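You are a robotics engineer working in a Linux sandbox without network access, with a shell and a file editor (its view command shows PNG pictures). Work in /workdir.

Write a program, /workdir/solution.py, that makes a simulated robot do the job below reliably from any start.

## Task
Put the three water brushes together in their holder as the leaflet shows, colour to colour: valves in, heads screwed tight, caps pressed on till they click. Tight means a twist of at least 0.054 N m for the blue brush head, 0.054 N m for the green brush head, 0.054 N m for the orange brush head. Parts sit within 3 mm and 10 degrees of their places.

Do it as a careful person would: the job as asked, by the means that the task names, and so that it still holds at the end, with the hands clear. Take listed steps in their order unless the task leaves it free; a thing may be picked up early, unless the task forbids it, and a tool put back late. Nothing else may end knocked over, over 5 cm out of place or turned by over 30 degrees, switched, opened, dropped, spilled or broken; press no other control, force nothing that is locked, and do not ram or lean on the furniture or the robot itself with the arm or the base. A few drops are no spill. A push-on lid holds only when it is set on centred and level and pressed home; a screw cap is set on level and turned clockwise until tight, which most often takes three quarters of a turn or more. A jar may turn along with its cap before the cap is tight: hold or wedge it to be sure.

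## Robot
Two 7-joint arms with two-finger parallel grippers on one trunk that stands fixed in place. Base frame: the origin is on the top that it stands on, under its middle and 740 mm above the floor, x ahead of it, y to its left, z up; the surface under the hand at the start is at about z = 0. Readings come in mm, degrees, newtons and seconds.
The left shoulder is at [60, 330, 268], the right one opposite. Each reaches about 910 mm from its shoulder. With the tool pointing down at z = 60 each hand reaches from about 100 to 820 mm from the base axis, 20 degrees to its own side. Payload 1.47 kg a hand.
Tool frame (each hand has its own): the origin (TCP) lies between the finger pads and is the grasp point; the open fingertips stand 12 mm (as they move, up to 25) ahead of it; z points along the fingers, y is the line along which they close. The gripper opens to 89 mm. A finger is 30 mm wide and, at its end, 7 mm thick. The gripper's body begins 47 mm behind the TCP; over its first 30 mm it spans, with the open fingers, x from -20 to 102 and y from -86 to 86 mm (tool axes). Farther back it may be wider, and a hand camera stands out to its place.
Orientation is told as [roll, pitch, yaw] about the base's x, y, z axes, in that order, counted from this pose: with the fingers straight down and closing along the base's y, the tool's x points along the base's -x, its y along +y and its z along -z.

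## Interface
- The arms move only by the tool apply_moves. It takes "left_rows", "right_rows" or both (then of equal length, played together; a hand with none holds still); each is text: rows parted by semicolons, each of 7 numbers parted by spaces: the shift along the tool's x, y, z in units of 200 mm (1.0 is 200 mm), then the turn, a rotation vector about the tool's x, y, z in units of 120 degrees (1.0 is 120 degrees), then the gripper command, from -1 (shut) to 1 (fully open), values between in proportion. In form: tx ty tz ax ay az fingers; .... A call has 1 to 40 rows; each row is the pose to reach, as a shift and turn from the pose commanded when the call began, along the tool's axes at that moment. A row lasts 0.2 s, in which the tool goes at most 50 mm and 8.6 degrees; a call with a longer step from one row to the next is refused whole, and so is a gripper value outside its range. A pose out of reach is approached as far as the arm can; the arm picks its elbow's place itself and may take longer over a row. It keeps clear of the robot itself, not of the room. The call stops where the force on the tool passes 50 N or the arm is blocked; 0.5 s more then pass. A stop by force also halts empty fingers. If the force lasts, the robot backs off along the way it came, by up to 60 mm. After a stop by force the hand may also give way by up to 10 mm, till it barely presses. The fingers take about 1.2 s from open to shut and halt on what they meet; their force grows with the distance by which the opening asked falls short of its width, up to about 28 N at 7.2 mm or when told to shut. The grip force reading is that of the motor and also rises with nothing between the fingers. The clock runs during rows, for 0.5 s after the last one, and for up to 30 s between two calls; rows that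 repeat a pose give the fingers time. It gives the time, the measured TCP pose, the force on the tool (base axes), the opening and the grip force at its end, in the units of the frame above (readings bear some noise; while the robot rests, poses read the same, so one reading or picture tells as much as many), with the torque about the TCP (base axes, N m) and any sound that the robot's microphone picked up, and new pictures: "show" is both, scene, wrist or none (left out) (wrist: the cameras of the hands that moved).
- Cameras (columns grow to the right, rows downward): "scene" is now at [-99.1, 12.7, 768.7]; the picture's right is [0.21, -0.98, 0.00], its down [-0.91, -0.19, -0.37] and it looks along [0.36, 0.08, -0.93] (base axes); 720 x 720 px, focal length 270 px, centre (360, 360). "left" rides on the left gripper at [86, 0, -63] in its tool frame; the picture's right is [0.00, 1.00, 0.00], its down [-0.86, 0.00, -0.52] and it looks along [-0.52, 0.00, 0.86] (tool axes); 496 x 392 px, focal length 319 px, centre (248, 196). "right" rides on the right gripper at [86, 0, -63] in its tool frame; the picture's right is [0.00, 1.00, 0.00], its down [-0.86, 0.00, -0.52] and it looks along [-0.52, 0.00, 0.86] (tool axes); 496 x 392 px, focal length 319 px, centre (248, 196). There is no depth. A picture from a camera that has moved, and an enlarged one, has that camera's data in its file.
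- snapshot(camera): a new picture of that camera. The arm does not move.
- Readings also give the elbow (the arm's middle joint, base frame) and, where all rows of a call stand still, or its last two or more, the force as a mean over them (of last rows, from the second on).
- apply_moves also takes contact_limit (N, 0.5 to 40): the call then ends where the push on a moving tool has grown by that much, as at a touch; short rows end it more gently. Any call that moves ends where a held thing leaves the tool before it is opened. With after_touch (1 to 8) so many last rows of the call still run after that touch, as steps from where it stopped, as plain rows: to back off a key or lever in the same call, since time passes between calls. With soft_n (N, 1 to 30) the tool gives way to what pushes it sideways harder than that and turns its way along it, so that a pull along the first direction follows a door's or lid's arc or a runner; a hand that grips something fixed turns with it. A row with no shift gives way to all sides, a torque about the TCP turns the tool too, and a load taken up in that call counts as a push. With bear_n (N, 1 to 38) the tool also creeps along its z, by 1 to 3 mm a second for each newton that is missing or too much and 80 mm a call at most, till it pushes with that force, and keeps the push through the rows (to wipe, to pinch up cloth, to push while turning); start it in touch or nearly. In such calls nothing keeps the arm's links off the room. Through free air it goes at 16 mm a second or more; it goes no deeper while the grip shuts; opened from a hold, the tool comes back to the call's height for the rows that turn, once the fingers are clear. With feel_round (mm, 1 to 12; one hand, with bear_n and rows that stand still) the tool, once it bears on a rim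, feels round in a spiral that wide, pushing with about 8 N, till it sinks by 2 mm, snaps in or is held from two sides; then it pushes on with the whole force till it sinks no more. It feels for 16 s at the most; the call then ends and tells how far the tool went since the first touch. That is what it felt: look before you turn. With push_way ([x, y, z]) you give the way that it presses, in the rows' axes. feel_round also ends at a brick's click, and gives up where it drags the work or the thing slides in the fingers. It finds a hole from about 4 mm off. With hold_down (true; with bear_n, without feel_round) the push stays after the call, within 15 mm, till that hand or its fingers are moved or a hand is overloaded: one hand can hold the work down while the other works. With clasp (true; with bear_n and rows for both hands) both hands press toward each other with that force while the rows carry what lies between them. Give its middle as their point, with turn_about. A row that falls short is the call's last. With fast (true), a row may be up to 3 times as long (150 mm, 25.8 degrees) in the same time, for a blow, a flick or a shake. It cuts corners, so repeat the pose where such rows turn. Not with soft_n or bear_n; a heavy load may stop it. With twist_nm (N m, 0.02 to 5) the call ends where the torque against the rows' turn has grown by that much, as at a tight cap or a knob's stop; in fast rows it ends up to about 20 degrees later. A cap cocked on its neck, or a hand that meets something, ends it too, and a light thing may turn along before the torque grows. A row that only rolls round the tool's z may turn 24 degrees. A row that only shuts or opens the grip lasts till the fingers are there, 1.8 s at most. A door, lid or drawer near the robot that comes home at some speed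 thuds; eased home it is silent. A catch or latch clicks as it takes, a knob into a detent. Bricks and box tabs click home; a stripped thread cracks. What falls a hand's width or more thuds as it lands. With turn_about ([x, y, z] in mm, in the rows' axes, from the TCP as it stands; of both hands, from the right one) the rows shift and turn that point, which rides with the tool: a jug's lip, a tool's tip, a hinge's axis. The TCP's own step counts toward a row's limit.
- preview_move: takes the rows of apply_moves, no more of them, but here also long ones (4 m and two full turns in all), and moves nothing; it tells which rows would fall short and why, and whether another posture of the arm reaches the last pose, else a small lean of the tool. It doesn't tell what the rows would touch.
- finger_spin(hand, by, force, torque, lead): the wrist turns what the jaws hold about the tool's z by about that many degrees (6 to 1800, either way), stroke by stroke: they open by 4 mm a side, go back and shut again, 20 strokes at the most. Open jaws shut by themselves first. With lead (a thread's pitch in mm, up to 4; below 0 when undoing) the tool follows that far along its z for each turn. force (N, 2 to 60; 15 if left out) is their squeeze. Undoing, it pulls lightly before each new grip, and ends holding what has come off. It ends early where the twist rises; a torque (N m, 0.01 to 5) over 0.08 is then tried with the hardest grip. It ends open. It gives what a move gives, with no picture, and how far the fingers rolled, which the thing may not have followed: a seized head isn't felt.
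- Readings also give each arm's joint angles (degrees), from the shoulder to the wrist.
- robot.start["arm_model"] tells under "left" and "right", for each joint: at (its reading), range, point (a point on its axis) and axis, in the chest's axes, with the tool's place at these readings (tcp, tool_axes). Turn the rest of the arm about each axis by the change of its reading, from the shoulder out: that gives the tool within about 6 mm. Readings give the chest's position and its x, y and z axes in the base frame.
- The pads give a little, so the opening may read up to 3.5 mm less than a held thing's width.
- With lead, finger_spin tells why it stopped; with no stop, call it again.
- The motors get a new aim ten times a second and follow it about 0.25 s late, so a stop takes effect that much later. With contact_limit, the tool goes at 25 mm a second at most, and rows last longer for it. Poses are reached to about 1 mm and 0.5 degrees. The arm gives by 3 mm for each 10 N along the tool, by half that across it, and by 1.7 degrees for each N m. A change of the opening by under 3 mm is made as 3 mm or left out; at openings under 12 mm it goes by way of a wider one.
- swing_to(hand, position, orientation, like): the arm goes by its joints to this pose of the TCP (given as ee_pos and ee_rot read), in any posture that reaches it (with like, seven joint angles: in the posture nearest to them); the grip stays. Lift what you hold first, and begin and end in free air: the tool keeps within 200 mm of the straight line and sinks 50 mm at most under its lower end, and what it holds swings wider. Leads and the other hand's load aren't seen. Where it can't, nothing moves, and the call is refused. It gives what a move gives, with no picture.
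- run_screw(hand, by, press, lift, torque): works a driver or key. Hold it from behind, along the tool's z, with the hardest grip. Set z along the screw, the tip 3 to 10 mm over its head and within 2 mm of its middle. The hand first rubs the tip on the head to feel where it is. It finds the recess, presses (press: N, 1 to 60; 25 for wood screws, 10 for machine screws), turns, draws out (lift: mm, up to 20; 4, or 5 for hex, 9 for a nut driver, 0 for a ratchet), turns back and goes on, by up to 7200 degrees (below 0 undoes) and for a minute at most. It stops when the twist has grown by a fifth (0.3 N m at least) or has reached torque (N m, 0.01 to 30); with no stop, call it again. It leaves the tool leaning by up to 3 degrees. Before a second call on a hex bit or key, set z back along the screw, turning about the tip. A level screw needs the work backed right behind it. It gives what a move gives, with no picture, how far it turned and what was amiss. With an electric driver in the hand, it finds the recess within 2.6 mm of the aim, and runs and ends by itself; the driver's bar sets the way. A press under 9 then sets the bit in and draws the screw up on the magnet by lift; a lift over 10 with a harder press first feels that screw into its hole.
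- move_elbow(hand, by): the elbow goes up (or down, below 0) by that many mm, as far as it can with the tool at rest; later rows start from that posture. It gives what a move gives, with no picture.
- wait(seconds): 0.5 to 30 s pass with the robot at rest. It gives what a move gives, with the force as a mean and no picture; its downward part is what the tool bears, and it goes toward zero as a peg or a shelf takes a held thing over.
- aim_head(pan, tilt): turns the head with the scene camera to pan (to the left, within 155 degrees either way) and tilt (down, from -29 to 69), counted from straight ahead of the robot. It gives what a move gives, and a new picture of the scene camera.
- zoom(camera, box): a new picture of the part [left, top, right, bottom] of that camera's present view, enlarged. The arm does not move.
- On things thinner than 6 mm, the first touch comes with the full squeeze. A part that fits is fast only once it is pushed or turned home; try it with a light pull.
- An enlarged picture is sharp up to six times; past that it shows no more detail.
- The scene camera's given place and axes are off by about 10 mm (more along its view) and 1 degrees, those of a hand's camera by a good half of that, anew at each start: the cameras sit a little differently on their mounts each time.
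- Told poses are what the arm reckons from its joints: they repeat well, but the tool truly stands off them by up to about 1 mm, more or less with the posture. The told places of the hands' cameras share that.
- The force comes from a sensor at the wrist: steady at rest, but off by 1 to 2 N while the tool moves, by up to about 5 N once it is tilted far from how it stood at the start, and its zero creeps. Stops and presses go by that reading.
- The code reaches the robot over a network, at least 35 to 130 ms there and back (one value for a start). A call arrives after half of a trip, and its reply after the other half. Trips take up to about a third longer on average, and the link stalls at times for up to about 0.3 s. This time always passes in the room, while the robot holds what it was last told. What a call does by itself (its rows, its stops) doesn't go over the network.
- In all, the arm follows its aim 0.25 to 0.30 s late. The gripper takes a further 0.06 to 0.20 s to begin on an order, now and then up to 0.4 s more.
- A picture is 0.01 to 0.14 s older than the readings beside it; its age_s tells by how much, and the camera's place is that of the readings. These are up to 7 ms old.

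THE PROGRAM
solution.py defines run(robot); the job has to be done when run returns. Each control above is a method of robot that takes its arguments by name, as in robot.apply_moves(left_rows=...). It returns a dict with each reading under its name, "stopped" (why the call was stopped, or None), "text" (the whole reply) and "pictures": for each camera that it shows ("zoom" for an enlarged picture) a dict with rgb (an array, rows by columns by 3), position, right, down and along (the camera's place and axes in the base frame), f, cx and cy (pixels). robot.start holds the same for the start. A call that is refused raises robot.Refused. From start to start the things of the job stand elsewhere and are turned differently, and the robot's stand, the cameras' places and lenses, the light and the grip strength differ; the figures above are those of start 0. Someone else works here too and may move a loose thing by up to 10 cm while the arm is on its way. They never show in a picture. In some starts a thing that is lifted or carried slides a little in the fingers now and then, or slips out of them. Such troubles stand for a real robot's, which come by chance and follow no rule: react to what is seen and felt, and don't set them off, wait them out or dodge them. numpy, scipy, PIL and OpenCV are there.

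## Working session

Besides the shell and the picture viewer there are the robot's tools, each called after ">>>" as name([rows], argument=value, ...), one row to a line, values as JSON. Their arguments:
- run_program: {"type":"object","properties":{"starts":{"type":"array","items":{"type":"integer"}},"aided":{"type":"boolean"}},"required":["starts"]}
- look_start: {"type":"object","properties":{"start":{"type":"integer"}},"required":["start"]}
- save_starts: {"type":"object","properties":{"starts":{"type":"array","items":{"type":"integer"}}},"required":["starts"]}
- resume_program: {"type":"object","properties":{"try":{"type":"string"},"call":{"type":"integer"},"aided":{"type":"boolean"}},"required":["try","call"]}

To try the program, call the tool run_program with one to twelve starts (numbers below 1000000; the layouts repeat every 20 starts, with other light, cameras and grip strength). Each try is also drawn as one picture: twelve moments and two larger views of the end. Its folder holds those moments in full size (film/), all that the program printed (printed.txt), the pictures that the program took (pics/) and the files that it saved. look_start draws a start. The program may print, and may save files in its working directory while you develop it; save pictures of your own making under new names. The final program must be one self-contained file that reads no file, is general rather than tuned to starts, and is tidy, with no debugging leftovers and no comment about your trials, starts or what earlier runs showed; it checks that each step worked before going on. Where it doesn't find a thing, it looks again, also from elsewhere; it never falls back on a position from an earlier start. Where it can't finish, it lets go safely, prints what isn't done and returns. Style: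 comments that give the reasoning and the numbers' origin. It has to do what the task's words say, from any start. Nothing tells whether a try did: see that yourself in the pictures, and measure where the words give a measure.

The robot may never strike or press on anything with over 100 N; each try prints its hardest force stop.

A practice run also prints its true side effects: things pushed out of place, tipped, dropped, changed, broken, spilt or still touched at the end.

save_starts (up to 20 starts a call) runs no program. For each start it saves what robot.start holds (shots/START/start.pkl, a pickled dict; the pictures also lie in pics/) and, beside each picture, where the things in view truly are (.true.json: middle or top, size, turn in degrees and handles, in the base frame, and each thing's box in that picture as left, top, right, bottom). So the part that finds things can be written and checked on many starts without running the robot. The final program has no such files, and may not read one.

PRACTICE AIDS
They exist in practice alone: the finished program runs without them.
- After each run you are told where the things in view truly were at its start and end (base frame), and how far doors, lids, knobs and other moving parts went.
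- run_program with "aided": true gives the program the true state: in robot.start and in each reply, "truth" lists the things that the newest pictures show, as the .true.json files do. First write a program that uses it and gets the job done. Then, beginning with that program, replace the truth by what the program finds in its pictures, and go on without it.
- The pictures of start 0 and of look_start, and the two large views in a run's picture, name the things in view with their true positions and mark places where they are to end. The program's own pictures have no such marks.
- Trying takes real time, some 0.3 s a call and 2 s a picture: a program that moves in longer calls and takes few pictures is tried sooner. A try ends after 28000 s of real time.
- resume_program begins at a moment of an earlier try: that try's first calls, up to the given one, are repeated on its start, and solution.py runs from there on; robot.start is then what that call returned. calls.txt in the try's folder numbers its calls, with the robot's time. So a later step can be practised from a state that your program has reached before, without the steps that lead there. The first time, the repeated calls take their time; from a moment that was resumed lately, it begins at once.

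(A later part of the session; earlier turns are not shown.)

```bash
cd /workdir && cat src/h_hand.py
```

```text
# ---------------------------------------------------------------------------------------------------
# Moving and looking with one hand
# ---------------------------------------------------------------------------------------------------

ELBOW_GAP = 30.0  # the robot picks the elbow's place itself, and knows nothing of the walls
LOOK_ASIDE = 25.0  # two pictures from this far to either side give the depth to a few tenths of a mm


class Hand:
    """One arm with its gripper and camera. Both hands share the dict of the latest readings."""

    def __init__(self, robot, name, readings, world):
        self.robot, self.name, self.readings, self.world = robot, name, readings, world
        self.arm = Arm(robot.start, name)
        self.other = None
        self.aim, self.order = self.tool, FULL_OPENING  # the pose and the opening that were asked for last
        self.held, self.in_hand = None, None  # the part in the fingers, and its pose in the tool frame
        self.way_out = None  # the pose to go back to while the fingers are down between things
        self.dead_ends = np.zeros((0, 7))  # postures to which no way was found
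        self.heard = ""  # the sounds during this hand's moves, since it was last cleared
        self.camera_error = np.eye(4)  # the camera's true pose in its told frame
        self.camera_offsets = collections.deque(maxlen=8)
        self.table_tint = np.zeros(2, np.float32)
        # An idle hand waits high in front of its own shoulder, where the other arm does not need to come.
        home = frame(self.arm.shoulder * (1, 1.03, 0) + (250, 0, 480), -UP, (1, 0, 0))
        postures, reached = self.arm.solve(home, self.arm.seeds(home))
        self.home = postures[np.where(reached, self.arm.strain(postures), np.inf).argmin()]

    def read(self, key):
        return np.array(self.readings[f"{self.name}_{key}"], float)

    @property
    def tool(self):
        return pose(Rotation.from_euler("xyz", self.read("ee_rot"), degrees=True).as_matrix() @ TOOL_DOWN,
                    self.read("ee_pos"))

    @property
    def q(self):
        return np.radians(self.read("joint angles"))

    @property
    def opening(self):
        return float(self.read("grip_width"))

    def call(self, method, towards=None, **arguments):
        """One order to the robot; a refusal, or a stop that was not asked for, is a setback."""
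        try:
            reply = getattr(self.robot, method)(**arguments)
        except self.robot.Refused as refusal:
            raise Refusal(f"the robot refused {method}: {refusal}") from None
        self.readings.update(reply)
        self.heard += str(reply.get("heard", ""))
        if towards is not None:
            self.follow_aim(towards, reply.get("stopped"))
        if self.held is not None and self.opening < 2 * self.held.shape.radius - 4.5:  # the pads give 3.5 mm
            part, self.held = self.held, None
            raise Setback(f"the {part} has slipped out of the fingers")
        if reply.get("stopped") and "asked" not in reply["stopped"]:
            raise Setback(reply["stopped"])
        return reply

    def follow_aim(self, goal, stopped):
        """Rows count from the pose last commanded. The tool scatters round it by 0.3 mm, so it is kept track of."""
        way, tool = inverse(self.aim) @ goal, self.tool
        if stopped and "row's line" in stopped:
            share = (inverse(self.aim) @ tool)[:3, 3] @ way[:3, 3] / (way[:3, 3] @ way[:3, 3] + 1e-9)
            goal = self.aim @ shift(*share * way[:3, 3]) @ turn(*share * rotation_vector(way))
        elif stopped:
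            goal = tool
        miss = inverse(goal) @ tool
        self.aim = goal if np.linalg.norm(np.r_[miss[:3, 3], rotation_vector(miss)]) < 2.5 else tool

    # Checking postures

    def load(self, opening=None):
        """The gripper and what it holds, as balls in the tool frame."""
        balls = gripper_balls(self.opening if opening is None else opening)
        if self.held is not None:
            balls = np.vstack([balls, carry_balls(self.in_hand, self.held.shape.balls)])
        return balls

    def body(self, q=None):
        tool, upper, lower = self.arm.balls((self.q if q is None else q)[None])
        return np.vstack([upper[0], lower[0], carry_balls(tool[0], thinned(self.load()))])

    def screens(self, own=False):
        """What of this arm hides things from the other camera, or from its own: (boxes, balls)."""
        tool, balls = self.tool, gripper_balls(self.opening)
        balls = balls[(balls[:, 3] > 6) & (balls[:, 3] < (20 if own else np.inf))]
        _, upper, lower = self.arm.balls(self.q[None])
        return ([(tool @ place, half) for place, half in finger_boxes(self.opening)],
                np.vstack([carry_balls(tool, balls), upper[0], lower[0]]))

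    def link_room(self, q, load, other):
        """How far the links stay from the room, and the whole arm from itself and from the other arm."""
        tool, upper, lower = self.arm.balls(q)
        gripper = carry_balls(tool, thinned(load))
        room = self.world.clearance(lower)
        # The upper arm stands on the table and can meet nothing low; only the walls count for it.
        for balls, gap in ((upper, 0), (upper[:, 8:], ELBOW_GAP), (lower[:, :4], ELBOW_GAP)):
            room = np.minimum(room, (self.world.walls - balls[..., :2] - balls[..., 3:]).min((1, 2)) - gap)
        moving = np.concatenate([upper[:, 4:], lower, gripper], 1)
        room = np.minimum(room, gap_between(moving, other) - self.world.arm_gap)
        # These are about the least gaps within the arm at which the robot still finds a way for a swing.
        own = np.minimum(gap_between(gripper, upper), gap_between(lower[:, -6:], upper) - 15)
        own = np.minimum(own, gap_between(gripper[:, gripper[0, :, 3] < 40], lower[:, :10]) + 5)
        return np.minimum(room, own / 3)

    def room(self, q, opening=None):
        """The clearance of the whole arm, with what it holds. The links, drawn amply, need a third as much."""
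        load = self.load(opening)
        return np.minimum(3 * self.link_room(q, load, self.other.body()),
                          self.world.clearance(carry_balls(self.arm.forward(q)[0], load), self.held))

    def postures(self, poses, load, other=None, least_room=0.0):
        """The easiest posture from which straight moves lead through all these poses, and its cost.

        The other arm is taken to be parked, unless its balls are given.
        """
        start, reached = self.arm.solve(poses[0], self.arm.seeds(poses[0]))
        start = q = start[reached & (np.abs(start[:, None] - self.dead_ends).max(-1) > 0.5).all(1)]
        cost, other = np.zeros(len(q)), self.other.body(self.other.home) if other is None else other
        for goal in poses:
            if np.isinf(cost).all():
                return None, np.inf
            after, reached = self.arm.solve(goal, q, rounds=8)
            room = self.link_room(after, load, other)
            strain = self.arm.strain(after) + np.maximum(0, 1 - room / 30) * 2
            # Joints that race during a short move betray a singular posture.
            strain += np.maximum(0, np.abs(after - q).max(1) - 0.45) * 6
            cost, q = np.maximum(cost, np.where(reached & (room > least_room), strain, np.inf)), after
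        return (None, np.inf) if np.isinf(cost).all() else (start[cost.argmin()], cost.min())

    # Moving

    def line(self, goal, step=40.0, degrees=8.0, rest=0, **limit):
        """Go straight to a pose and rest there for some rows; gives whether a limit stopped the move."""
        way = inverse(self.aim) @ goal
        move, spin = way[:3, 3], rotation_vector(way)
        count = int(np.clip(np.ceil(max(np.linalg.norm(move) / step, np.linalg.norm(spin) / degrees)), 1, 40 - rest))
        shares = np.minimum(np.arange(1, count + rest + 1) / count, 1)
        self.check_links([self.aim @ shift(*move * t) @ turn(*spin * t) for t in np.linspace(0, 1, 6)[1:]])
        rows = ";".join(" ".join(f"{v:.5f}" for v in (*move * t / 200, *spin * t / 120,
                                                       2 * self.order / FULL_OPENING - 1)) for t in shares)
        return bool(self.call("apply_moves", goal, **{f"{self.name}_rows": rows}, **limit)["stopped"])

    def check_links(self, poses):
        """Foresee the links on the way through these poses: the robot, like solve, turns its joints least."""
        path = [self.q[None]]
        for goal in poses:
            path.append(self.arm.solve(goal, path[-1], rounds=4)[0])
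        room = self.link_room(np.vstack(path), self.load(), self.other.body())
        if room.min() < min(room[0] - 3, -12):  # the gaps that are kept have 12 mm to spare
            raise DeadEnd("the arm would come too near to something")

    def reach(self, goal, **options):
        """Go straight to a pose, and make sure of being there: each stop lets the commanded pose creep a little."""
        for allowed in (0.9, 2):
            self.line(goal, rest=1, **options)
            if np.linalg.norm(self.tool[:3, 3] - goal[:3, 3]) < allowed:
                return
            self.aim = pose(self.aim[:3, :3], self.tool[:3, 3])
        raise Setback("the arm falls short of its aim")

    def grip(self, opening):
        self.order = float(np.clip(opening, 0, FULL_OPENING))
        self.call("apply_moves", **{f"{self.name}_rows": f"0 0 0 0 0 0 {2 * self.order / FULL_OPENING - 1:.4f}"})

    def route(self, goal):
        """Postures that lead to the goal by straight lines in joint space, with as much room as can be had.

        Trees of such lines grow from both ends till they meet: towards raised postures, then at random.
        """
        ends, chance = np.array([self.q, goal]), np.random.default_rng(0)
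        end_room, tools = self.room(ends), self.arm.forward(ends)[0]
        raised = np.vstack([self.arm.solve(shift(z=z) @ tools, ends)[0] for z in (70, 160, 260)])
        scatter = raised[chance.integers(6, size=240)] + chance.normal(0, 1, (240, 7)) * chance.uniform(0.3, 1, (240, 1))
        targets = np.vstack([raised[2:4].mean(0), raised, self.home, raised[2:4].mean(0) + chance.normal(0, 0.45, (30, 7)), scatter])
        targets = np.clip(targets, *(self.arm.ease + np.radians((9, -9))).T)

        def stretch(a, b):
            """How far it is clear from a towards b."""
            path = np.linspace(a, b, 3 + int(np.abs(a - b).max() / 0.07))
            # Where an end has less room than is wanted, the room has to grow as the arm leaves it.
            excused = (end_room - 2 + 2 * wanted * np.abs(path[:, None] - ends).max(-1)).min(1)
            return path[np.cumprod(self.room(path[1:]) >= np.minimum(wanted, excused[1:])).sum()]

        def grow(tree, target):
            branch = min(tree, key=lambda one: np.linalg.norm(one[-1] - target))
            tree.append(branch + [stretch(branch[-1], target)])
            return tree[-1][-1]

        def shortened(way):
            farthest = next(k for k in range(len(way) - 1, 0, -1) if k == 1 or np.allclose(stretch(way[0], way[k]), way[k]))
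            return [way[farthest]] + (shortened(way[farthest:]) if farthest < len(way) - 1 else [])

        # swing_to ends some degrees off the posture asked, which takes up to 12 mm.
        for wanted, tries in ((25, 40), (12, len(targets))) if end_room[1] > 0 else ():
            trees = [[[ends[0]]], [[goal]]]
            for k, target in enumerate([goal, *targets[:tries]]):
                tip = grow(trees[k % 2], target)
                if np.allclose(grow(trees[1 - k % 2], tip), tip):
                    return shortened(trees[0][-1] + trees[1][-1][-2::-1])
        raise DeadEnd("there is no clear way for the arm")

    def withdrawn(self, q, opening=None, way=UP):
        """The posture on this way from q from which the arm can swing: 30 mm clear, or as clear as may be."""
        tools = np.array([shift(*far * way) for far in range(0, 150, 20)]) @ self.arm.tool_at(q)
        postures, reached = self.arm.solve(tools, np.tile(q, (len(tools), 1)), rounds=12)
        room = self.room(postures, opening)
        open_way = np.cumprod(reached & np.isfinite(self.arm.strain(postures)) & (room > min(room[0], 8) - 2)) > 0
        return postures[np.where(open_way, np.minimum(room, 30), -np.inf).argmax()] if open_way.any() else q

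    def back_out(self):
        goal, self.way_out = self.way_out, None
        if goal is not None:
            with contextlib.suppress(DeadEnd):  # then the next journey begins by rising as far as there is room
                self.line(goal, step=12)

    def swing(self, goal, retries=2):
        """Swing straight in joint space; gives whether the arm has come out in this posture.

        The robot takes another way where the tool would stray 200 mm from its line or sag by 50 mm, and it
        tips a held thing evenly from the first slant to the last. So the way is halved till the pieces stay
        within half of those limits and 1.5 degrees of that slant. It is also halved if the robot refuses.
        """
        path, change = np.linspace(self.q, goal, 9), (np.abs(goal - self.q) * (1, 1, 1, 1, 1, 1, 0.4)).max()
        tools = self.arm.forward(path)[0]
        tcp, up = tools[:, :3, 3], tools[:, 2, :3]
        strays = np.linalg.norm(tcp - np.linspace(tcp[0], tcp[-1], 9), axis=1).max()
        slants = np.degrees(np.linalg.norm(up - unit(np.linspace(up[0], up[-1], 9)), axis=1).max())
        if (change > 1.1 or strays > 100 or tcp[[0, -1], 2].min() - tcp[:, 2].min() > 25
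                or (self.held is not None and slants > 1.5)):
            return self.swing(path[4], retries) and self.swing(goal, retries)
        if change > 0.01:
            angles = Rotation.from_matrix(tools[-1, :3, :3] @ TOOL_DOWN).as_euler("xyz", degrees=True)
            try:
                self.call("swing_to", towards=tools[-1], hand=self.name, position=tcp[-1].tolist(),
                          orientation=angles.tolist(), like=np.degrees(goal).tolist())
            except Refusal:
                if not retries:
                    raise
                return self.swing(path[4], retries - 1) and self.swing(goal, retries - 1)
        return np.abs(goal - self.q).max() < 0.4

    def travel(self, goal, opening=None):
        """Rise, set the opening of an empty hand in free air, swing over a posture, and sink to it."""
        self.back_out()
        self.glide(self.withdrawn(self.q, max(self.opening, opening or 0)))
        if opening is not None and abs(opening - self.order) > 0.5:
            self.grip(opening)
        above = self.withdrawn(goal)
        for _ in range(4):  # an arm that comes out of a swing otherwise than planned needs a new route
            if all(self.swing(via) for via in self.route(above)) or self.distance_from(above) < 55:
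                break
        else:
            raise Setback("the arm does not take the posture that was planned")
        self.glide(goal)

    def glide(self, q):
        tool = self.arm.tool_at(q)
        if np.linalg.norm(tool[:3, 3] - self.tool[:3, 3]) > 8:
            self.line(tool, step=25)

    def distance_from(self, q):
        """Postures are compared by their shape, as with the upper arm upright quite different angles give the same."""
        return np.linalg.norm(self.body(q) - self.body(), axis=1).max()

    def park(self):
        if self.distance_from(self.home) > 30:
            self.travel(self.home)

    def clear_the_way(self):
        """Park the other arm. If this one hems it in, this one leaves first; at worst they pass more closely."""
        for gap, hands in itertools.product((ARM_GAP, 33, 15), ([self.other], [self, self.other])):
            self.world.arm_gap = gap
            try:
                with contextlib.suppress(Setback):
                    for hand in hands:
                        hand.park()
                    return
            finally:
                self.world.arm_gap = ARM_GAP
        raise Setback("the arms are in each other's way")

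    def go_to(self, goal, opening=None):
        self.clear_the_way()
        try:
            self.travel(goal, opening)
        except DeadEnd:
            self.dead_ends = np.vstack([self.dead_ends, goal])
            raise

    # Looking

    def viewpoint(self, eye, target, other=None):
        """A posture that puts the camera at eye and aims it at target, with open fingers, and its cost."""
        load, best = gripper_balls(FULL_OPENING), (None, np.inf)
        for azimuth in range(0, 360, 30):
            tool = frame(eye, np.subtract(target, eye), heading(azimuth + 1)) @ inverse(CAMERA_MOUNT)
            if self.world.clearance(carry_balls(tool, load)) > 15:
                q, cost = self.postures([tool], load, other, least_room=9)
                if q is not None:
                    cost += 0.15 * np.abs(q - self.q).sum() + 2 * (1 + tool[2, 2])
                    best = min(best, (q, cost), key=lambda option: option[1])
        return best

    def look_both_ways(self, around):
        """Enlarged pictures from either side of where the hand is, as far as there is room; it ends there again."""
        middle, pictures = self.aim, []
        for side in (1, -1):
            tools = middle @ np.array([shift(y=side * LOOK_ASIDE * share) for share in (0, 1 / 3, 2 / 3, 1)])
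            postures, reached = self.arm.solve(tools, np.tile(self.q, (4, 1)), rounds=6)
            free = np.cumprod((reached & (self.room(postures) > 4))[1:]).sum()
            self.line(tools[free], step=25, rest=1)
            pictures.append(self.picture(around))
        self.line(middle, step=25)
        return pictures

    def camera_place(self, told):
        """A picture's told place, moved to agree with the told poses of the tool, in which the hand is steered.

        The two stand 1 to 2 mm apart. The picture's own is the less noisy, so only the mean offset is taken off.
        """
        reckoned = self.tool @ CAMERA_MOUNT
        self.camera_offsets.append(np.r_[(reckoned - told)[:3, 3], rotation_vector(reckoned @ inverse(told))])
        offset = np.mean(self.camera_offsets, 0)
        return pose((turn(*offset[3:]) @ told)[:3, :3], told[:3, 3] + offset[:3])

    def picture(self, around=None):
        """A picture; given some points, an enlarged one that shows them all."""
        if around is None:
            return Picture(self.call("snapshot", camera=self.name)["pictures"][self.name], self)
        whole = self.robot.start["pictures"][self.name]
        size = np.array(whole["rgb"].shape[1::-1])
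        seen = carry(inverse(self.tool @ CAMERA_MOUNT @ self.camera_error), around)
        pixels = seen[:, :2] / np.maximum(seen[:, 2:], 1) * whole["f"] + size / 2
        half = size / 2 * np.clip((np.ptp(pixels, axis=0) / size).max(), 1 / 6, 1)  # sharp up to six times
        middle = np.clip((pixels.min(0) + pixels.max(0)) / 2, half, size - half)
        box = np.round([*(middle - half), *(middle + half)]).tolist()
        return Picture(self.call("zoom", camera=self.name, box=box)["pictures"]["zoom"], self)
```

```bash
cd /workdir && cat src/i_plan.py src/j_scout.py
```

```text
# ---------------------------------------------------------------------------------------------------
# Choosing how to grip a part and how to set it in
# ---------------------------------------------------------------------------------------------------

STAND_OFF = 55.0  # how far from a part the hand looks at it before it closes in

Hold = collections.namedtuple("Hold", "tool cost fit_to_set")
Grasp = collections.namedtuple("Grasp", "hand tool opening way posture cost")
Nudge = collections.namedtuple("Nudge", "hand posture part tool stroke rolls after")


@functools.lru_cache
def holds(kind):
    """Tool poses in a part's frame that have its axis between the pads, the hand on its +x side."""
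    shape, found = shape_of(kind, COLOURS[0]), []
    (first, last), tip = shape.grip, fingertip(2 * shape.radius)
    pad_middle, pad_half = np.array([0, tip - PAD_LENGTH / 2]), np.array([PAD_HALF_WIDTH, PAD_LENGTH / 2]) - PAD_CORNER
    wanted = min(14, last - first - 0.8)  # the length of axis between the pads that holds a part straight
    axis = np.arange(-80, 80, 0.1)[:, None] * UP
    # The pads reach past the axis by depth: nearly to the table, half as far, or (standing parts) to their middle.
    depths = {shape.radius - 1.3: 0.0, shape.radius / 2: 1.5, PAD_HALF_WIDTH: 0.0}
    for lean, side, depth in itertools.product(range(0, 151, 15), (1, -1), depths):
        tool = turn(y=lean) @ frame((0, 0, 0), -UP, (side, 0, 0))
        tool[0, 3] = PAD_CORNER - depth - (pad_middle @ tool[0, :3:2] - pad_half @ np.abs(tool[0, :3:2]))
        on_pad = corner_distance(np.abs(carry(inverse(tool), axis)[:, ::2] - pad_middle) - pad_half) < PAD_CORNER
        low, high = axis[on_pad, 2][[0, -1]]
        for inset in np.linspace(0.8, last - first - wanted, 1 + int(last - first) // 14):
            rise = first + inset - low if lean <= 90 else last - inset - high
            length = min(last, high + rise) - max(first, low + rise)
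            # The own camera should see the part's lower end and its seat from the side, not from above.
            camera = shift(z=rise) @ tool @ CAMERA_MOUNT
            view, below = unit(camera[:3, 3] - first * UP), carry(inverse(camera), -np.arange(0, 31, 6)[:, None] * UP)
            cost = 1.5 * view[2] ** 2 + 3 * (np.abs(below[:, 1]) > CAMERA_SPREAD * below[:, 2]).mean()
            cost += depths[depth] + 3 * max(0, 1 - length / wanted) + (lean > 135)
            found.append(Hold(shift(z=rise) @ tool, cost, lean <= 105 and (shape.square or abs(view[2]) < 0.9)))
    return found


def crowding(room, wanted):
    return 3 * np.maximum(0, 1 - room / wanted) ** 2


def plan_setting(hand, part, hold, seat, leeway=0.0):
    """From which side to set a part, held like this, on its seat: (turn about the seat, posture, cost).

    With some leeway the fingers may come down on the brush or the holder that much before the part is home.
    """
    world, shape = hand.world, part.shape
    turns = np.array([turn(z=angle) for angle in range(0, 360, 90 if shape.square else 20)])
    tools = seat @ turns @ hold
    load = gripper_balls(2 * shape.radius + 10)
    lift = shift(z=shape.sinks + 35)
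    ways = np.stack([lift @ tools, tools, tools @ shift(z=-STAND_OFF / 2), tools @ shift(z=-STAND_OFF)], 1)
    large = world.clearance(carry_balls(ways, load[load[:, 3] > 4]), part).min(1)
    fingers = world.clearance(carry_balls(tools, gripper_balls(2 * shape.radius)), part)
    best, mouth = (None, None, np.inf), carry(seat, ring(shape.radius, shape.sinks)[::4])
    for k in np.flatnonzero((large > 3 - leeway) & (fingers > 0.3 - leeway)):
        posture, cost = hand.postures(ways[k], load)
        eye = (shift(z=shape.sinks + 8) @ tools[k] @ CAMERA_MOUNT)[:3, 3]
        cost += crowding(large[k], 12) + 3 * world.blocked(mouth, eye, NO_SCREENS, world.brush(part.colour)).mean()
        best = min(best, (turns[k], posture, cost), key=lambda option: option[2])
    return best


def clear_grasps(part, world, to_set):
    """The grasps for which the gripper has room, the cheapest first: (cost, hold, tool, opening, way)."""
    shape, options, chance = part.shape, [], np.random.default_rng(part.failures)
    usable = [k for k, hold in enumerate(holds(part.kind)) if hold.fit_to_set or not to_set]
    rolls = np.array([turn(z=angle) for angle in range(0, 360, 90 if shape.square else 15)])
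    index, tools = np.repeat(usable, len(rolls)), np.vstack([part.pose @ rolls @ holds(part.kind)[k].tool for k in usable])
    keep = (tools[:, 2, 2] < -0.45) & (np.abs(tools[:, 2, 1]) < 0.55)
    index, tools = index[keep], tools[keep]
    body = carry_balls(part.pose, shape.balls * (1, 1, 1, 0.8))
    bedded_in = world.clearance(body, part)  # below zero for a part that is stuck half way onto its seat
    # The hand closes in from above, within the plane of its pads, or else along its fingers.
    from_above = unit(UP - tools[:, 2, 1, None] * tools[:, :3, 1])
    for (play, price), (ways, toll) in itertools.product(((6, 0), (2.2, 1.2)), ((from_above, 0), (-tools[:, :3, 2], 0.5))):
        opening = 2 * (shape.radius + play)
        alive, room = np.arange(len(tools)), np.full(len(tools), np.inf)
        for back, least in ((0, 0.8), (8, 1.5), (22, 1.5), (38, 1.5), (STAND_OFF, 4)):
            balls = carry_balls(tools[alive], gripper_balls(opening))
            balls[..., :3] += back * ways[alive, None]
            # Large balls are drawn less exactly and ride farther from the camera's aim: 3 mm more for them.
            balls[..., 3] += 3 * (balls[..., 3] > 6)
            gaps = world.clearance(balls, part)
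            if back:
                room[alive] = np.minimum(room[alive], gaps)
                lifted = body[None].repeat(len(alive), 0)
                lifted[..., :3] += back * ways[alive, None]
                gaps[world.clearance(lifted, part) < min(bedded_in, 0) - 0.5] = 0
            alive = alive[gaps > least]
        for k in alive:
            cost = holds(part.kind)[index[k]].cost + price + toll + crowding(room[k], 7)
            cost += 5 * abs(tools[k, 2, 1]) + 8 * max(0, tools[k, 2, 2] + 0.65)
            cost += chance.uniform(0, 2 * part.failures)  # what has failed is not tried in just the same way
            options.append((cost, index[k], tools[k], opening, ways[k]))
    return sorted(options, key=lambda option: option[0])


def plan_grasp(part, hands, seat=None):
    """The best grasp of a part; with a seat, one in which it can be set there without gripping it anew."""
    settings, postures, best = {}, {}, None
    for cost, k, tool, opening, way in clear_grasps(part, hands[0].world, seat is not None):
        if best is not None and (cost + 1 > best.cost or len(postures) > 60):
            break
        for hand in hands:
            # Grasps that differ by a few mm only are alike to the arm.
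            key = (hand.name, *np.round(tool[:3, :3], 1).flat, *np.round(tool[:3, 3] / 12), *np.round(way, 1))
            if key not in postures:
                postures[key] = hand.postures([shift(*STAND_OFF * way) @ tool, tool], gripper_balls(opening))
            posture, total = postures[key][0], cost + postures[key][1]
            if seat is not None and total < (np.inf if best is None else best.cost):
                if (hand.name, k) not in settings:
                    settings[hand.name, k] = plan_setting(hand, part, holds(part.kind)[k].tool, seat)[2]
                total += settings[hand.name, k]
            if total < (np.inf if best is None else best.cost):
                best = Grasp(hand, inverse(part.pose) @ tool, opening, way, posture, total)
    return best


@contextlib.contextmanager
def imagined(part, place):
    """Plan as if a part were somewhere else."""
    real, part.pose = part.pose, place
    try:
        yield
    finally:
        part.pose = real


def placings(hand, part, foot):
    """The ways in which a hand can put what it holds on this spot: (cost, pose at rest, tool, posture)."""
    world, shape, hold, options = hand.world, part.shape, inverse(hand.in_hand), []
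    upright = part.kind == "valve" and hold[2, 2] < -0.45
    load = gripper_balls(2 * shape.radius + 10)
    for yaw in range(0, 360, 45):
        place = resting_poses(shape, foot, [yaw])[1 if upright else 0]
        # Pads that reach past the part would meet the table first; the part then falls the last bit.
        tool = shift(z=max(0, 1 - (carry_balls(place @ hold, load) @ (0, 0, 1, -1)).min())) @ place @ hold
        room = world.clearance(carry_balls(shift(z=10) @ tool, load), part)
        if room > 8 and world.distance(carry(place, shape.balls[:, :3]), part, floor=False).min() > 30:
            posture, cost = hand.postures([shift(z=STAND_OFF) @ tool, tool], load)
            if posture is not None:
                options.append((cost + 0.15 * np.abs(posture - hand.q).sum(), place, tool, posture))
    return sorted(options, key=lambda option: option[0])


def plan_putting_aside(hand, part, hands):
    """Where to put a held part so that it can be gripped well afterwards: (pose at rest, tool, posture)."""
    world, best, usable = hand.world, (np.inf,), 0
    spots = np.array([(x, y, 0.0) for x in range(130, 500, 25) for y in range(-200, 450, 25)])
    # Free table at hand height is wanted, and some way off the holder, where the brushes will stand.
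    space = np.minimum(world.distance(spots + 8 * UP, part, floor=False),
                       np.linalg.norm((spots - world.holder[:3, 3]) * (1, 0.6, 0), axis=1) - 55)
    merit = np.minimum(space, 100) - 0.05 * np.linalg.norm(spots - hand.tool[:3, 3], axis=1)
    for _ in range(12):
        foot = spots[merit.argmax()]
        merit[np.linalg.norm(spots - foot, axis=1) < 60] = -np.inf
        for cost, place, tool, posture in placings(hand, part, foot)[:5]:
            if best[0] > 2.5:
                with imagined(part, place):
                    grasp = plan_grasp(part, hands, world.seat(part))
                cost = cost / 2 + (100 if grasp is None else grasp.cost)
                best = min(best, (cost, place, tool, posture), key=lambda option: option[0])
        usable += best[0] < 100
        if best[0] < 3 + usable:  # the longer the search, the less choosy
            break
    if np.isinf(best[0]):
        raise Setback(f"there is no free place for the {part}")
    return best[1:]


def neighbours(part, world):
    """The loose parts that lie so near to this one that a finger may not fit between them."""
    balls = carry_balls(part.pose, part.shape.balls)
    return [one for one in world.parts if one is not part and one.pose is not None and not one.seated
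            and (one.distance(balls[:, :3]) - balls[:, 3]).min() < 16]


def grip_room(part, world):
    """The room for a plain grasp from above: that on its tighter side, and a share of that on both."""
    tools = np.array([part.pose @ turn(z=roll) @ hold.tool for roll in range(0, 360, 90) for hold in holds(part.kind)])
    balls = gripper_balls(2 * part.shape.radius + 6)
    gaps = world.distance(carry(tools[tools[:, 2, 2] < -0.8], balls[:, :3]), part, floor=False) - balls[:, 3]
    sides = np.array([gaps[:, side * balls[:, 1] >= 0].min(1) for side in (-1, 1)])
    return (np.minimum(sides.min(0), 8) + 0.3 * np.minimum(sides, 18).sum(0)).max(initial=-50)


def nudges(part):
    """How shut fingertips can shift a lying part: (its pose afterwards, stroke, rolls, the tips' first places).

    A round part rolls under them, half as far as they go, a head in an arc about its tip. They slide if
    they pull along a part, so that way it is pushed from an end, though never by its bristles.
    """
    shape, along = part.shape, heading(part.yaw)
    across = np.cross(UP, along)
    first, crest, last = carry(part.pose, np.outer((0, np.mean(shape.grip), shape.length), UP))
    for far in () if shape.square else (-18, -12, -6, 6, 12, 18):
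        swing = np.degrees(-far / np.linalg.norm(last - crest))
        move = shift(*last) @ turn(z=swing) @ shift(*-last) if shape.droop else shift(*far * across)
        # The tips' end face is flat for 12 mm to either side, and the part must stay under it.
        tips = [frame(crest + shape.radius * UP + aside * across, -UP, side * across)
                for aside in sorted(range(-11, 12), key=lambda aside: abs(aside + far / 2)) if abs(aside + far) <= 11
                for side in (1, -1)]
        yield move @ part.pose, 2 * far * across, True, tips
    for (end, way), far in itertools.product([(first, along), (last, -along)][:1 if shape.droop else 2], (15, 30, 45, 65)):
        # The tips come down 4 mm short of the end: low on it, or else where they pass over the board.
        tips = [frame(end - (half + 4) * way + aside * across + z * UP, -UP, side * wide)
                for z in (3 - shape.radius, shape.radius - 4.5) for wide, half in ((across, 7), (along, PAD_HALF_WIDTH))
                for aside in (0, -half / 2, half / 2) for side in (1, -1)]
        yield shift(*far * way) @ part.pose, (far + 4) * way, False, tips


def plan_nudge(wanted, hands):
    """The nudge, of this part or of a neighbour, that makes the most room to grip it; or None."""
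    world, load, options = hands[0].world, gripper_balls(0), []
    now = grip_room(wanted, world)
    for part in (one for one in [wanted] + neighbours(wanted, world) if abs(one.pose[2, 2]) < 0.4):
        # Lifted by 4 mm, the part's balls leave out the table and the holder's flat tabs.
        balls = carry_balls(part.pose, part.shape.balls) + (0, 0, 4, 0)
        for after, stroke, rolls, tips in nudges(part):
            path = np.linspace(balls, carry_balls(after, part.shape.balls) + (0, 0, 4, 0), 9)
            with imagined(part, after):
                gain = grip_room(wanted, world) - now - 0.02 * np.linalg.norm(stroke)
            if gain < 0.3 or world.clearance(path, part).min() < min(world.clearance(balls, part), 1) - 0.5:
                continue
            for k, tip in enumerate(tips):
                tool = tip @ shift(z=-fingertip(0))
                tools = np.array([shift(*stroke * share) @ tool for share in np.linspace(0, 1, 6)])
                room = world.clearance(carry_balls(tools, load), part).min()
                if room > 1.2:
                    options.append((crowding(room, 4) + k / len(tips) - gain, part, tool, stroke, rolls, after))
    for _, part, tool, stroke, rolls, after in sorted(options, key=lambda option: option[0])[:80]:
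        for hand in sorted(hands, key=lambda one: np.linalg.norm(one.arm.shoulder - part.middle)):
            posture, _ = hand.postures([shift(z=STAND_OFF) @ tool, tool, shift(*stroke) @ tool], load)
            if posture is not None:
                return Nudge(hand, posture, part, tool, stroke, rolls, after)
    return None

# ---------------------------------------------------------------------------------------------------
# Going round to look
# ---------------------------------------------------------------------------------------------------

# Where a camera stands (x, y, z) and the places (x, y) that it is aimed at. The first round covers the
# table within the arms' reach twice over; the second looks from nearer the robot and from the sides.
ROUNDS = ([((x, y, 410), [(440, y), (210, y)]) for x, y in ((380, 340), (370, 170), (370, 30), (380, -140))],
          [((x, y, 360), [(x + 190, y), (x - 60, y + aside)])
           for x, y, aside in ((290, 420, 20), (230, 210, 0), (230, 20, 0), (260, -200, -60))])
SEEN = 0.5  # a part that is there has 0.6 or more of its outline on edges, one that is not below 0.45


class Scout:
    """Keeps the map of the table and the poses of the loose parts up to date."""

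    def __init__(self, world, hands):
        self.world, self.hands = world, hands

    def by_reach(self, point):
        """The hands, the one on that side first. The work lies about 100 mm left of the robot's middle."""
        return self.hands if point[1] > 100 else self.hands[::-1]

    def wide_pictures(self, stations):
        pictures = []
        for eye, aims in stations:
            hand = self.by_reach(eye)[0]
            for aim in aims:
                posture, _ = hand.viewpoint(np.array(eye, float), (*aim, 0))
                if posture is not None:
                    with contextlib.suppress(Setback):  # the other pictures overlap this one
                        hand.go_to(posture, FULL_OPENING)
                        pictures.append(hand.picture())
        return pictures

    def set_up(self, pictures):
        """Learn the table's tint and the cameras' true places, and find the holder."""
        world, own = self.world, [[p for p in pictures if p.hand is hand] for hand in self.hands]
        table = np.dstack([MAP_POINTS, np.zeros(MAP_SHAPE)])[50:210:4, 75:435:4]  # mostly bare, near the robot
        for hand, some in zip(self.hands, own):
            hand.table_tint = np.median(np.vstack([tint(p.sample(p.rgb, p.project(table)))[p.inside(p.project(table))]
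                                                   for p in some]), 0)
            calibrate(hand, some)
        holder = find_fixture(PATCHES, 2 * HOLDER_HALF[2], pictures, world, range(0, 360, 6))
        if holder is not None:
            add_holder(world, holder)
            board = find_fixture(BOARD, BOARD_HALF[2], pictures, world, range(0, 180, 6))
            landmarks = [(outline_of(PATCHES), holder)] + [(outline_of(BOARD), board)] * (board is not None)
            for hand, some in zip(self.hands, own):
                calibrate(hand, some, landmarks, world.hidden)
            add_holder(world, find_fixture(PATCHES, 2 * HOLDER_HALF[2], pictures, world, range(0, 360, 6)))

    def survey(self, wanted):
        """Map the table, check the known parts and find the lost ones; look from elsewhere for the wanted ones."""
        world, pictures = self.world, []
        for stations in ROUNDS:
            pictures += self.wide_pictures(stations)
            if world.holder is None:
                self.set_up(pictures)
            if world.holder is None:
                continue
            world.boxes = {name: box for name, box in world.boxes.items() if not name.startswith(("board", "peg"))}
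            board = find_fixture(BOARD, BOARD_HALF[2], pictures, world, range(0, 180, 6))
            if board is not None:
                add_board(world, board, pictures)
            for part in world.parts:
                if part.pose is not None and not part.seated:
                    if fit_part(part, part.pose, pictures, world.hidden, (1, 1, 2), (2.5, 1.5))[1] < SEEN:
                        part.pose = None
            map_table(world, pictures)
            self.find_lost(Search(pictures, world))
            map_clutter(world)
            if all(part.pose is not None for part in wanted):
                return
        raise Setback("the holder is not to be seen" if world.holder is None else
                      "not to be seen: " + ", ".join(str(part) for part in wanted if part.pose is None))

    def find_lost(self, search):
        """Give each lost part its likeliest place, then go and look closely; if it is not there, try the next."""
        def choices(part):
            found = []
            for score, foot, yaw in search.spots(part):
                place, support = best_pose(part, foot, yaw, search.pictures, self.world)
                found.append((support + score / 2, place))
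                if support > 0.7 and score > 0.55:
                    break
            return sorted(found, key=lambda choice: -choice[0]) or [(0, None)]

        held, merits = [hand.held for hand in self.hands], {}
        lost = [part for part in self.world.parts if part.pose is None and part not in held]
        for part in sorted(lost, key=lambda one: one.kind == "valve"):  # other parts have dark spots too
            merits[part], part.pose = choices(part)[0]
        for part in sorted((one for one in lost if one.pose is not None), key=lambda one: -one.middle[1]):
            tried = []
            while part.pose is not None and not self.confirm(part, merits[part]) and len(tried) < 4:
                tried.append(part.decoys[-1])
                fresh = [(merit, place) for merit, place in choices(part) if merit > 0.45 and
                         np.linalg.norm(carry(place, [part.shape.length / 2 * UP]) - tried, axis=1).min() > 15]
                merits[part], part.pose = fresh[0] if fresh else (0, None)

    def confirm(self, part, merit):
        """Look whether a part is at its pose. Where no camera gets near, the wide pictures must leave no doubt."""
        middle = part.middle
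        try:
            self.inspect(part)
        except Setback:
            part.pose = part.pose if merit > 0.9 else None
        if part.pose is None:
            part.decoys.append(middle)
        return part.pose is not None

    def take_view(self, hands, middle, ways, sights, without=(), beside=None):
        """Bring a camera to where it sees middle well; gives its hand, or None. The ways to the eye are (vector, cost).

        Each of the sights, sets of points, should be mostly in view. Beside is a hand that stays where it is.
        """
        world, rated, views = self.world, [], []
        screens, other = NO_SCREENS, None
        if beside is not None:
            screens, other = beside.screens(), beside.body()
            other = np.vstack([other + (0, 0, -30, 0), other + (0, 0, 30, 0)])  # it will still rise and sink
        for way, cost in ways:
            eye = middle + way
            if world.distance(eye[None]) > 35 and world.fixed_distance(np.linspace(middle + way / 3, eye, 8)).min() > 0:
                if other is None or gap_between(np.r_[eye, 30][None], other) > ARM_GAP:
                    hidden = [world.blocked(points, eye, screens, without).mean() for points in sights]
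                    rated.append((cost + 12 * sum(share ** 2 for share in hidden), eye))
        rated = [(cost, eye, hand) for cost, eye in sorted(rated, key=lambda option: option[0])[:40]
                 for hand in hands if np.linalg.norm(eye - hand.arm.shoulder) < 850]
        for _ in range(4):
            # A posture costs at least about 2.5, so the eyes that cannot come out best need no posture yet.
            while rated and rated[0][0] + 2.5 < min((view[0] for view in views), default=np.inf):
                cost, eye, hand = rated.pop(0)
                posture, strain = hand.viewpoint(eye, middle, other)
                if posture is not None:
                    views = sorted(views + [(cost + strain, hand, posture)], key=lambda view: view[0])
            if views:
                _, hand, posture = views.pop(0)
                with contextlib.suppress(Setback):
                    (hand.go_to if beside is None else hand.travel)(posture, FULL_OPENING)
                    return hand
        return None

    def close_picture(self, around, ways, sights, without=()):
        middle = around.mean(0)
        hand = self.take_view(self.by_reach(middle), middle, ways, sights, without)
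        if hand is None:
            raise Setback("no camera can be brought near")
        return hand.picture(around)

    def post_observer(self, hand, sights, without):
        """Bring the other camera to where it sees what this hand's own cannot: how far off things are."""
        middle = np.vstack(sights).mean(0)
        sight_line = unit(middle - (hand.tool @ CAMERA_MOUNT)[:3, 3])
        ways = [(distance * direction(azimuth, rise), 10 * (direction(azimuth, rise) @ sight_line) ** 2 + distance / 200)
                for azimuth in range(0, 360, 15) for rise in (6, 16, 28, 42) for distance in (280, 360, 450)]
        ways = [way for way in ways if way[1] < 9]
        return self.take_view([hand.other], middle, ways, sights, without, hand) is not None

    def inspect(self, part, doubt=0.0):
        """Look at a part from both ends and set its pose right; forget it if it is not within doubt mm of there."""
        world, middle, yaw = self.world, part.middle, part.yaw
        around = middle + (part.shape.length / 2 + 14 + doubt) * np.vstack([np.eye(3), -np.eye(3)])
        slants = ((40, 55, 0), (-40, 55, 0), (0, 62, 0.5), (40, 72, 1), (-40, 72, 1), (0, 85, 2))  # swing, rise, cost
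        pictures = [self.close_picture(around, [(260 * direction(yaw + side + swing, rise), cost) for swing, rise, cost in slants],
                                       [carry(part.pose, part.shape.balls[:, :3]) + 3 * UP]) for side in (0, 180)]
        feet = [middle] + [middle + doubt * heading(angle) for angle in range(0, 360, 60) if doubt]
        fits = [fit_part(part, part.pose, pictures, world.hidden, (3, 2, 8), (4, 2.5, 1.5, 1, 0.7))]
        for foot in feet:
            fits.append(best_pose(part, np.r_[foot[:2], world.ground(foot[:2])], yaw, pictures, world))
            if fits[-1][1] > 0.75:
                break
        place, support = likeliest(part, fits)
        note(f"inspect {part}", support=support)
        part.pose = bedded(part.shape, place, world) if support > SEEN else None
```

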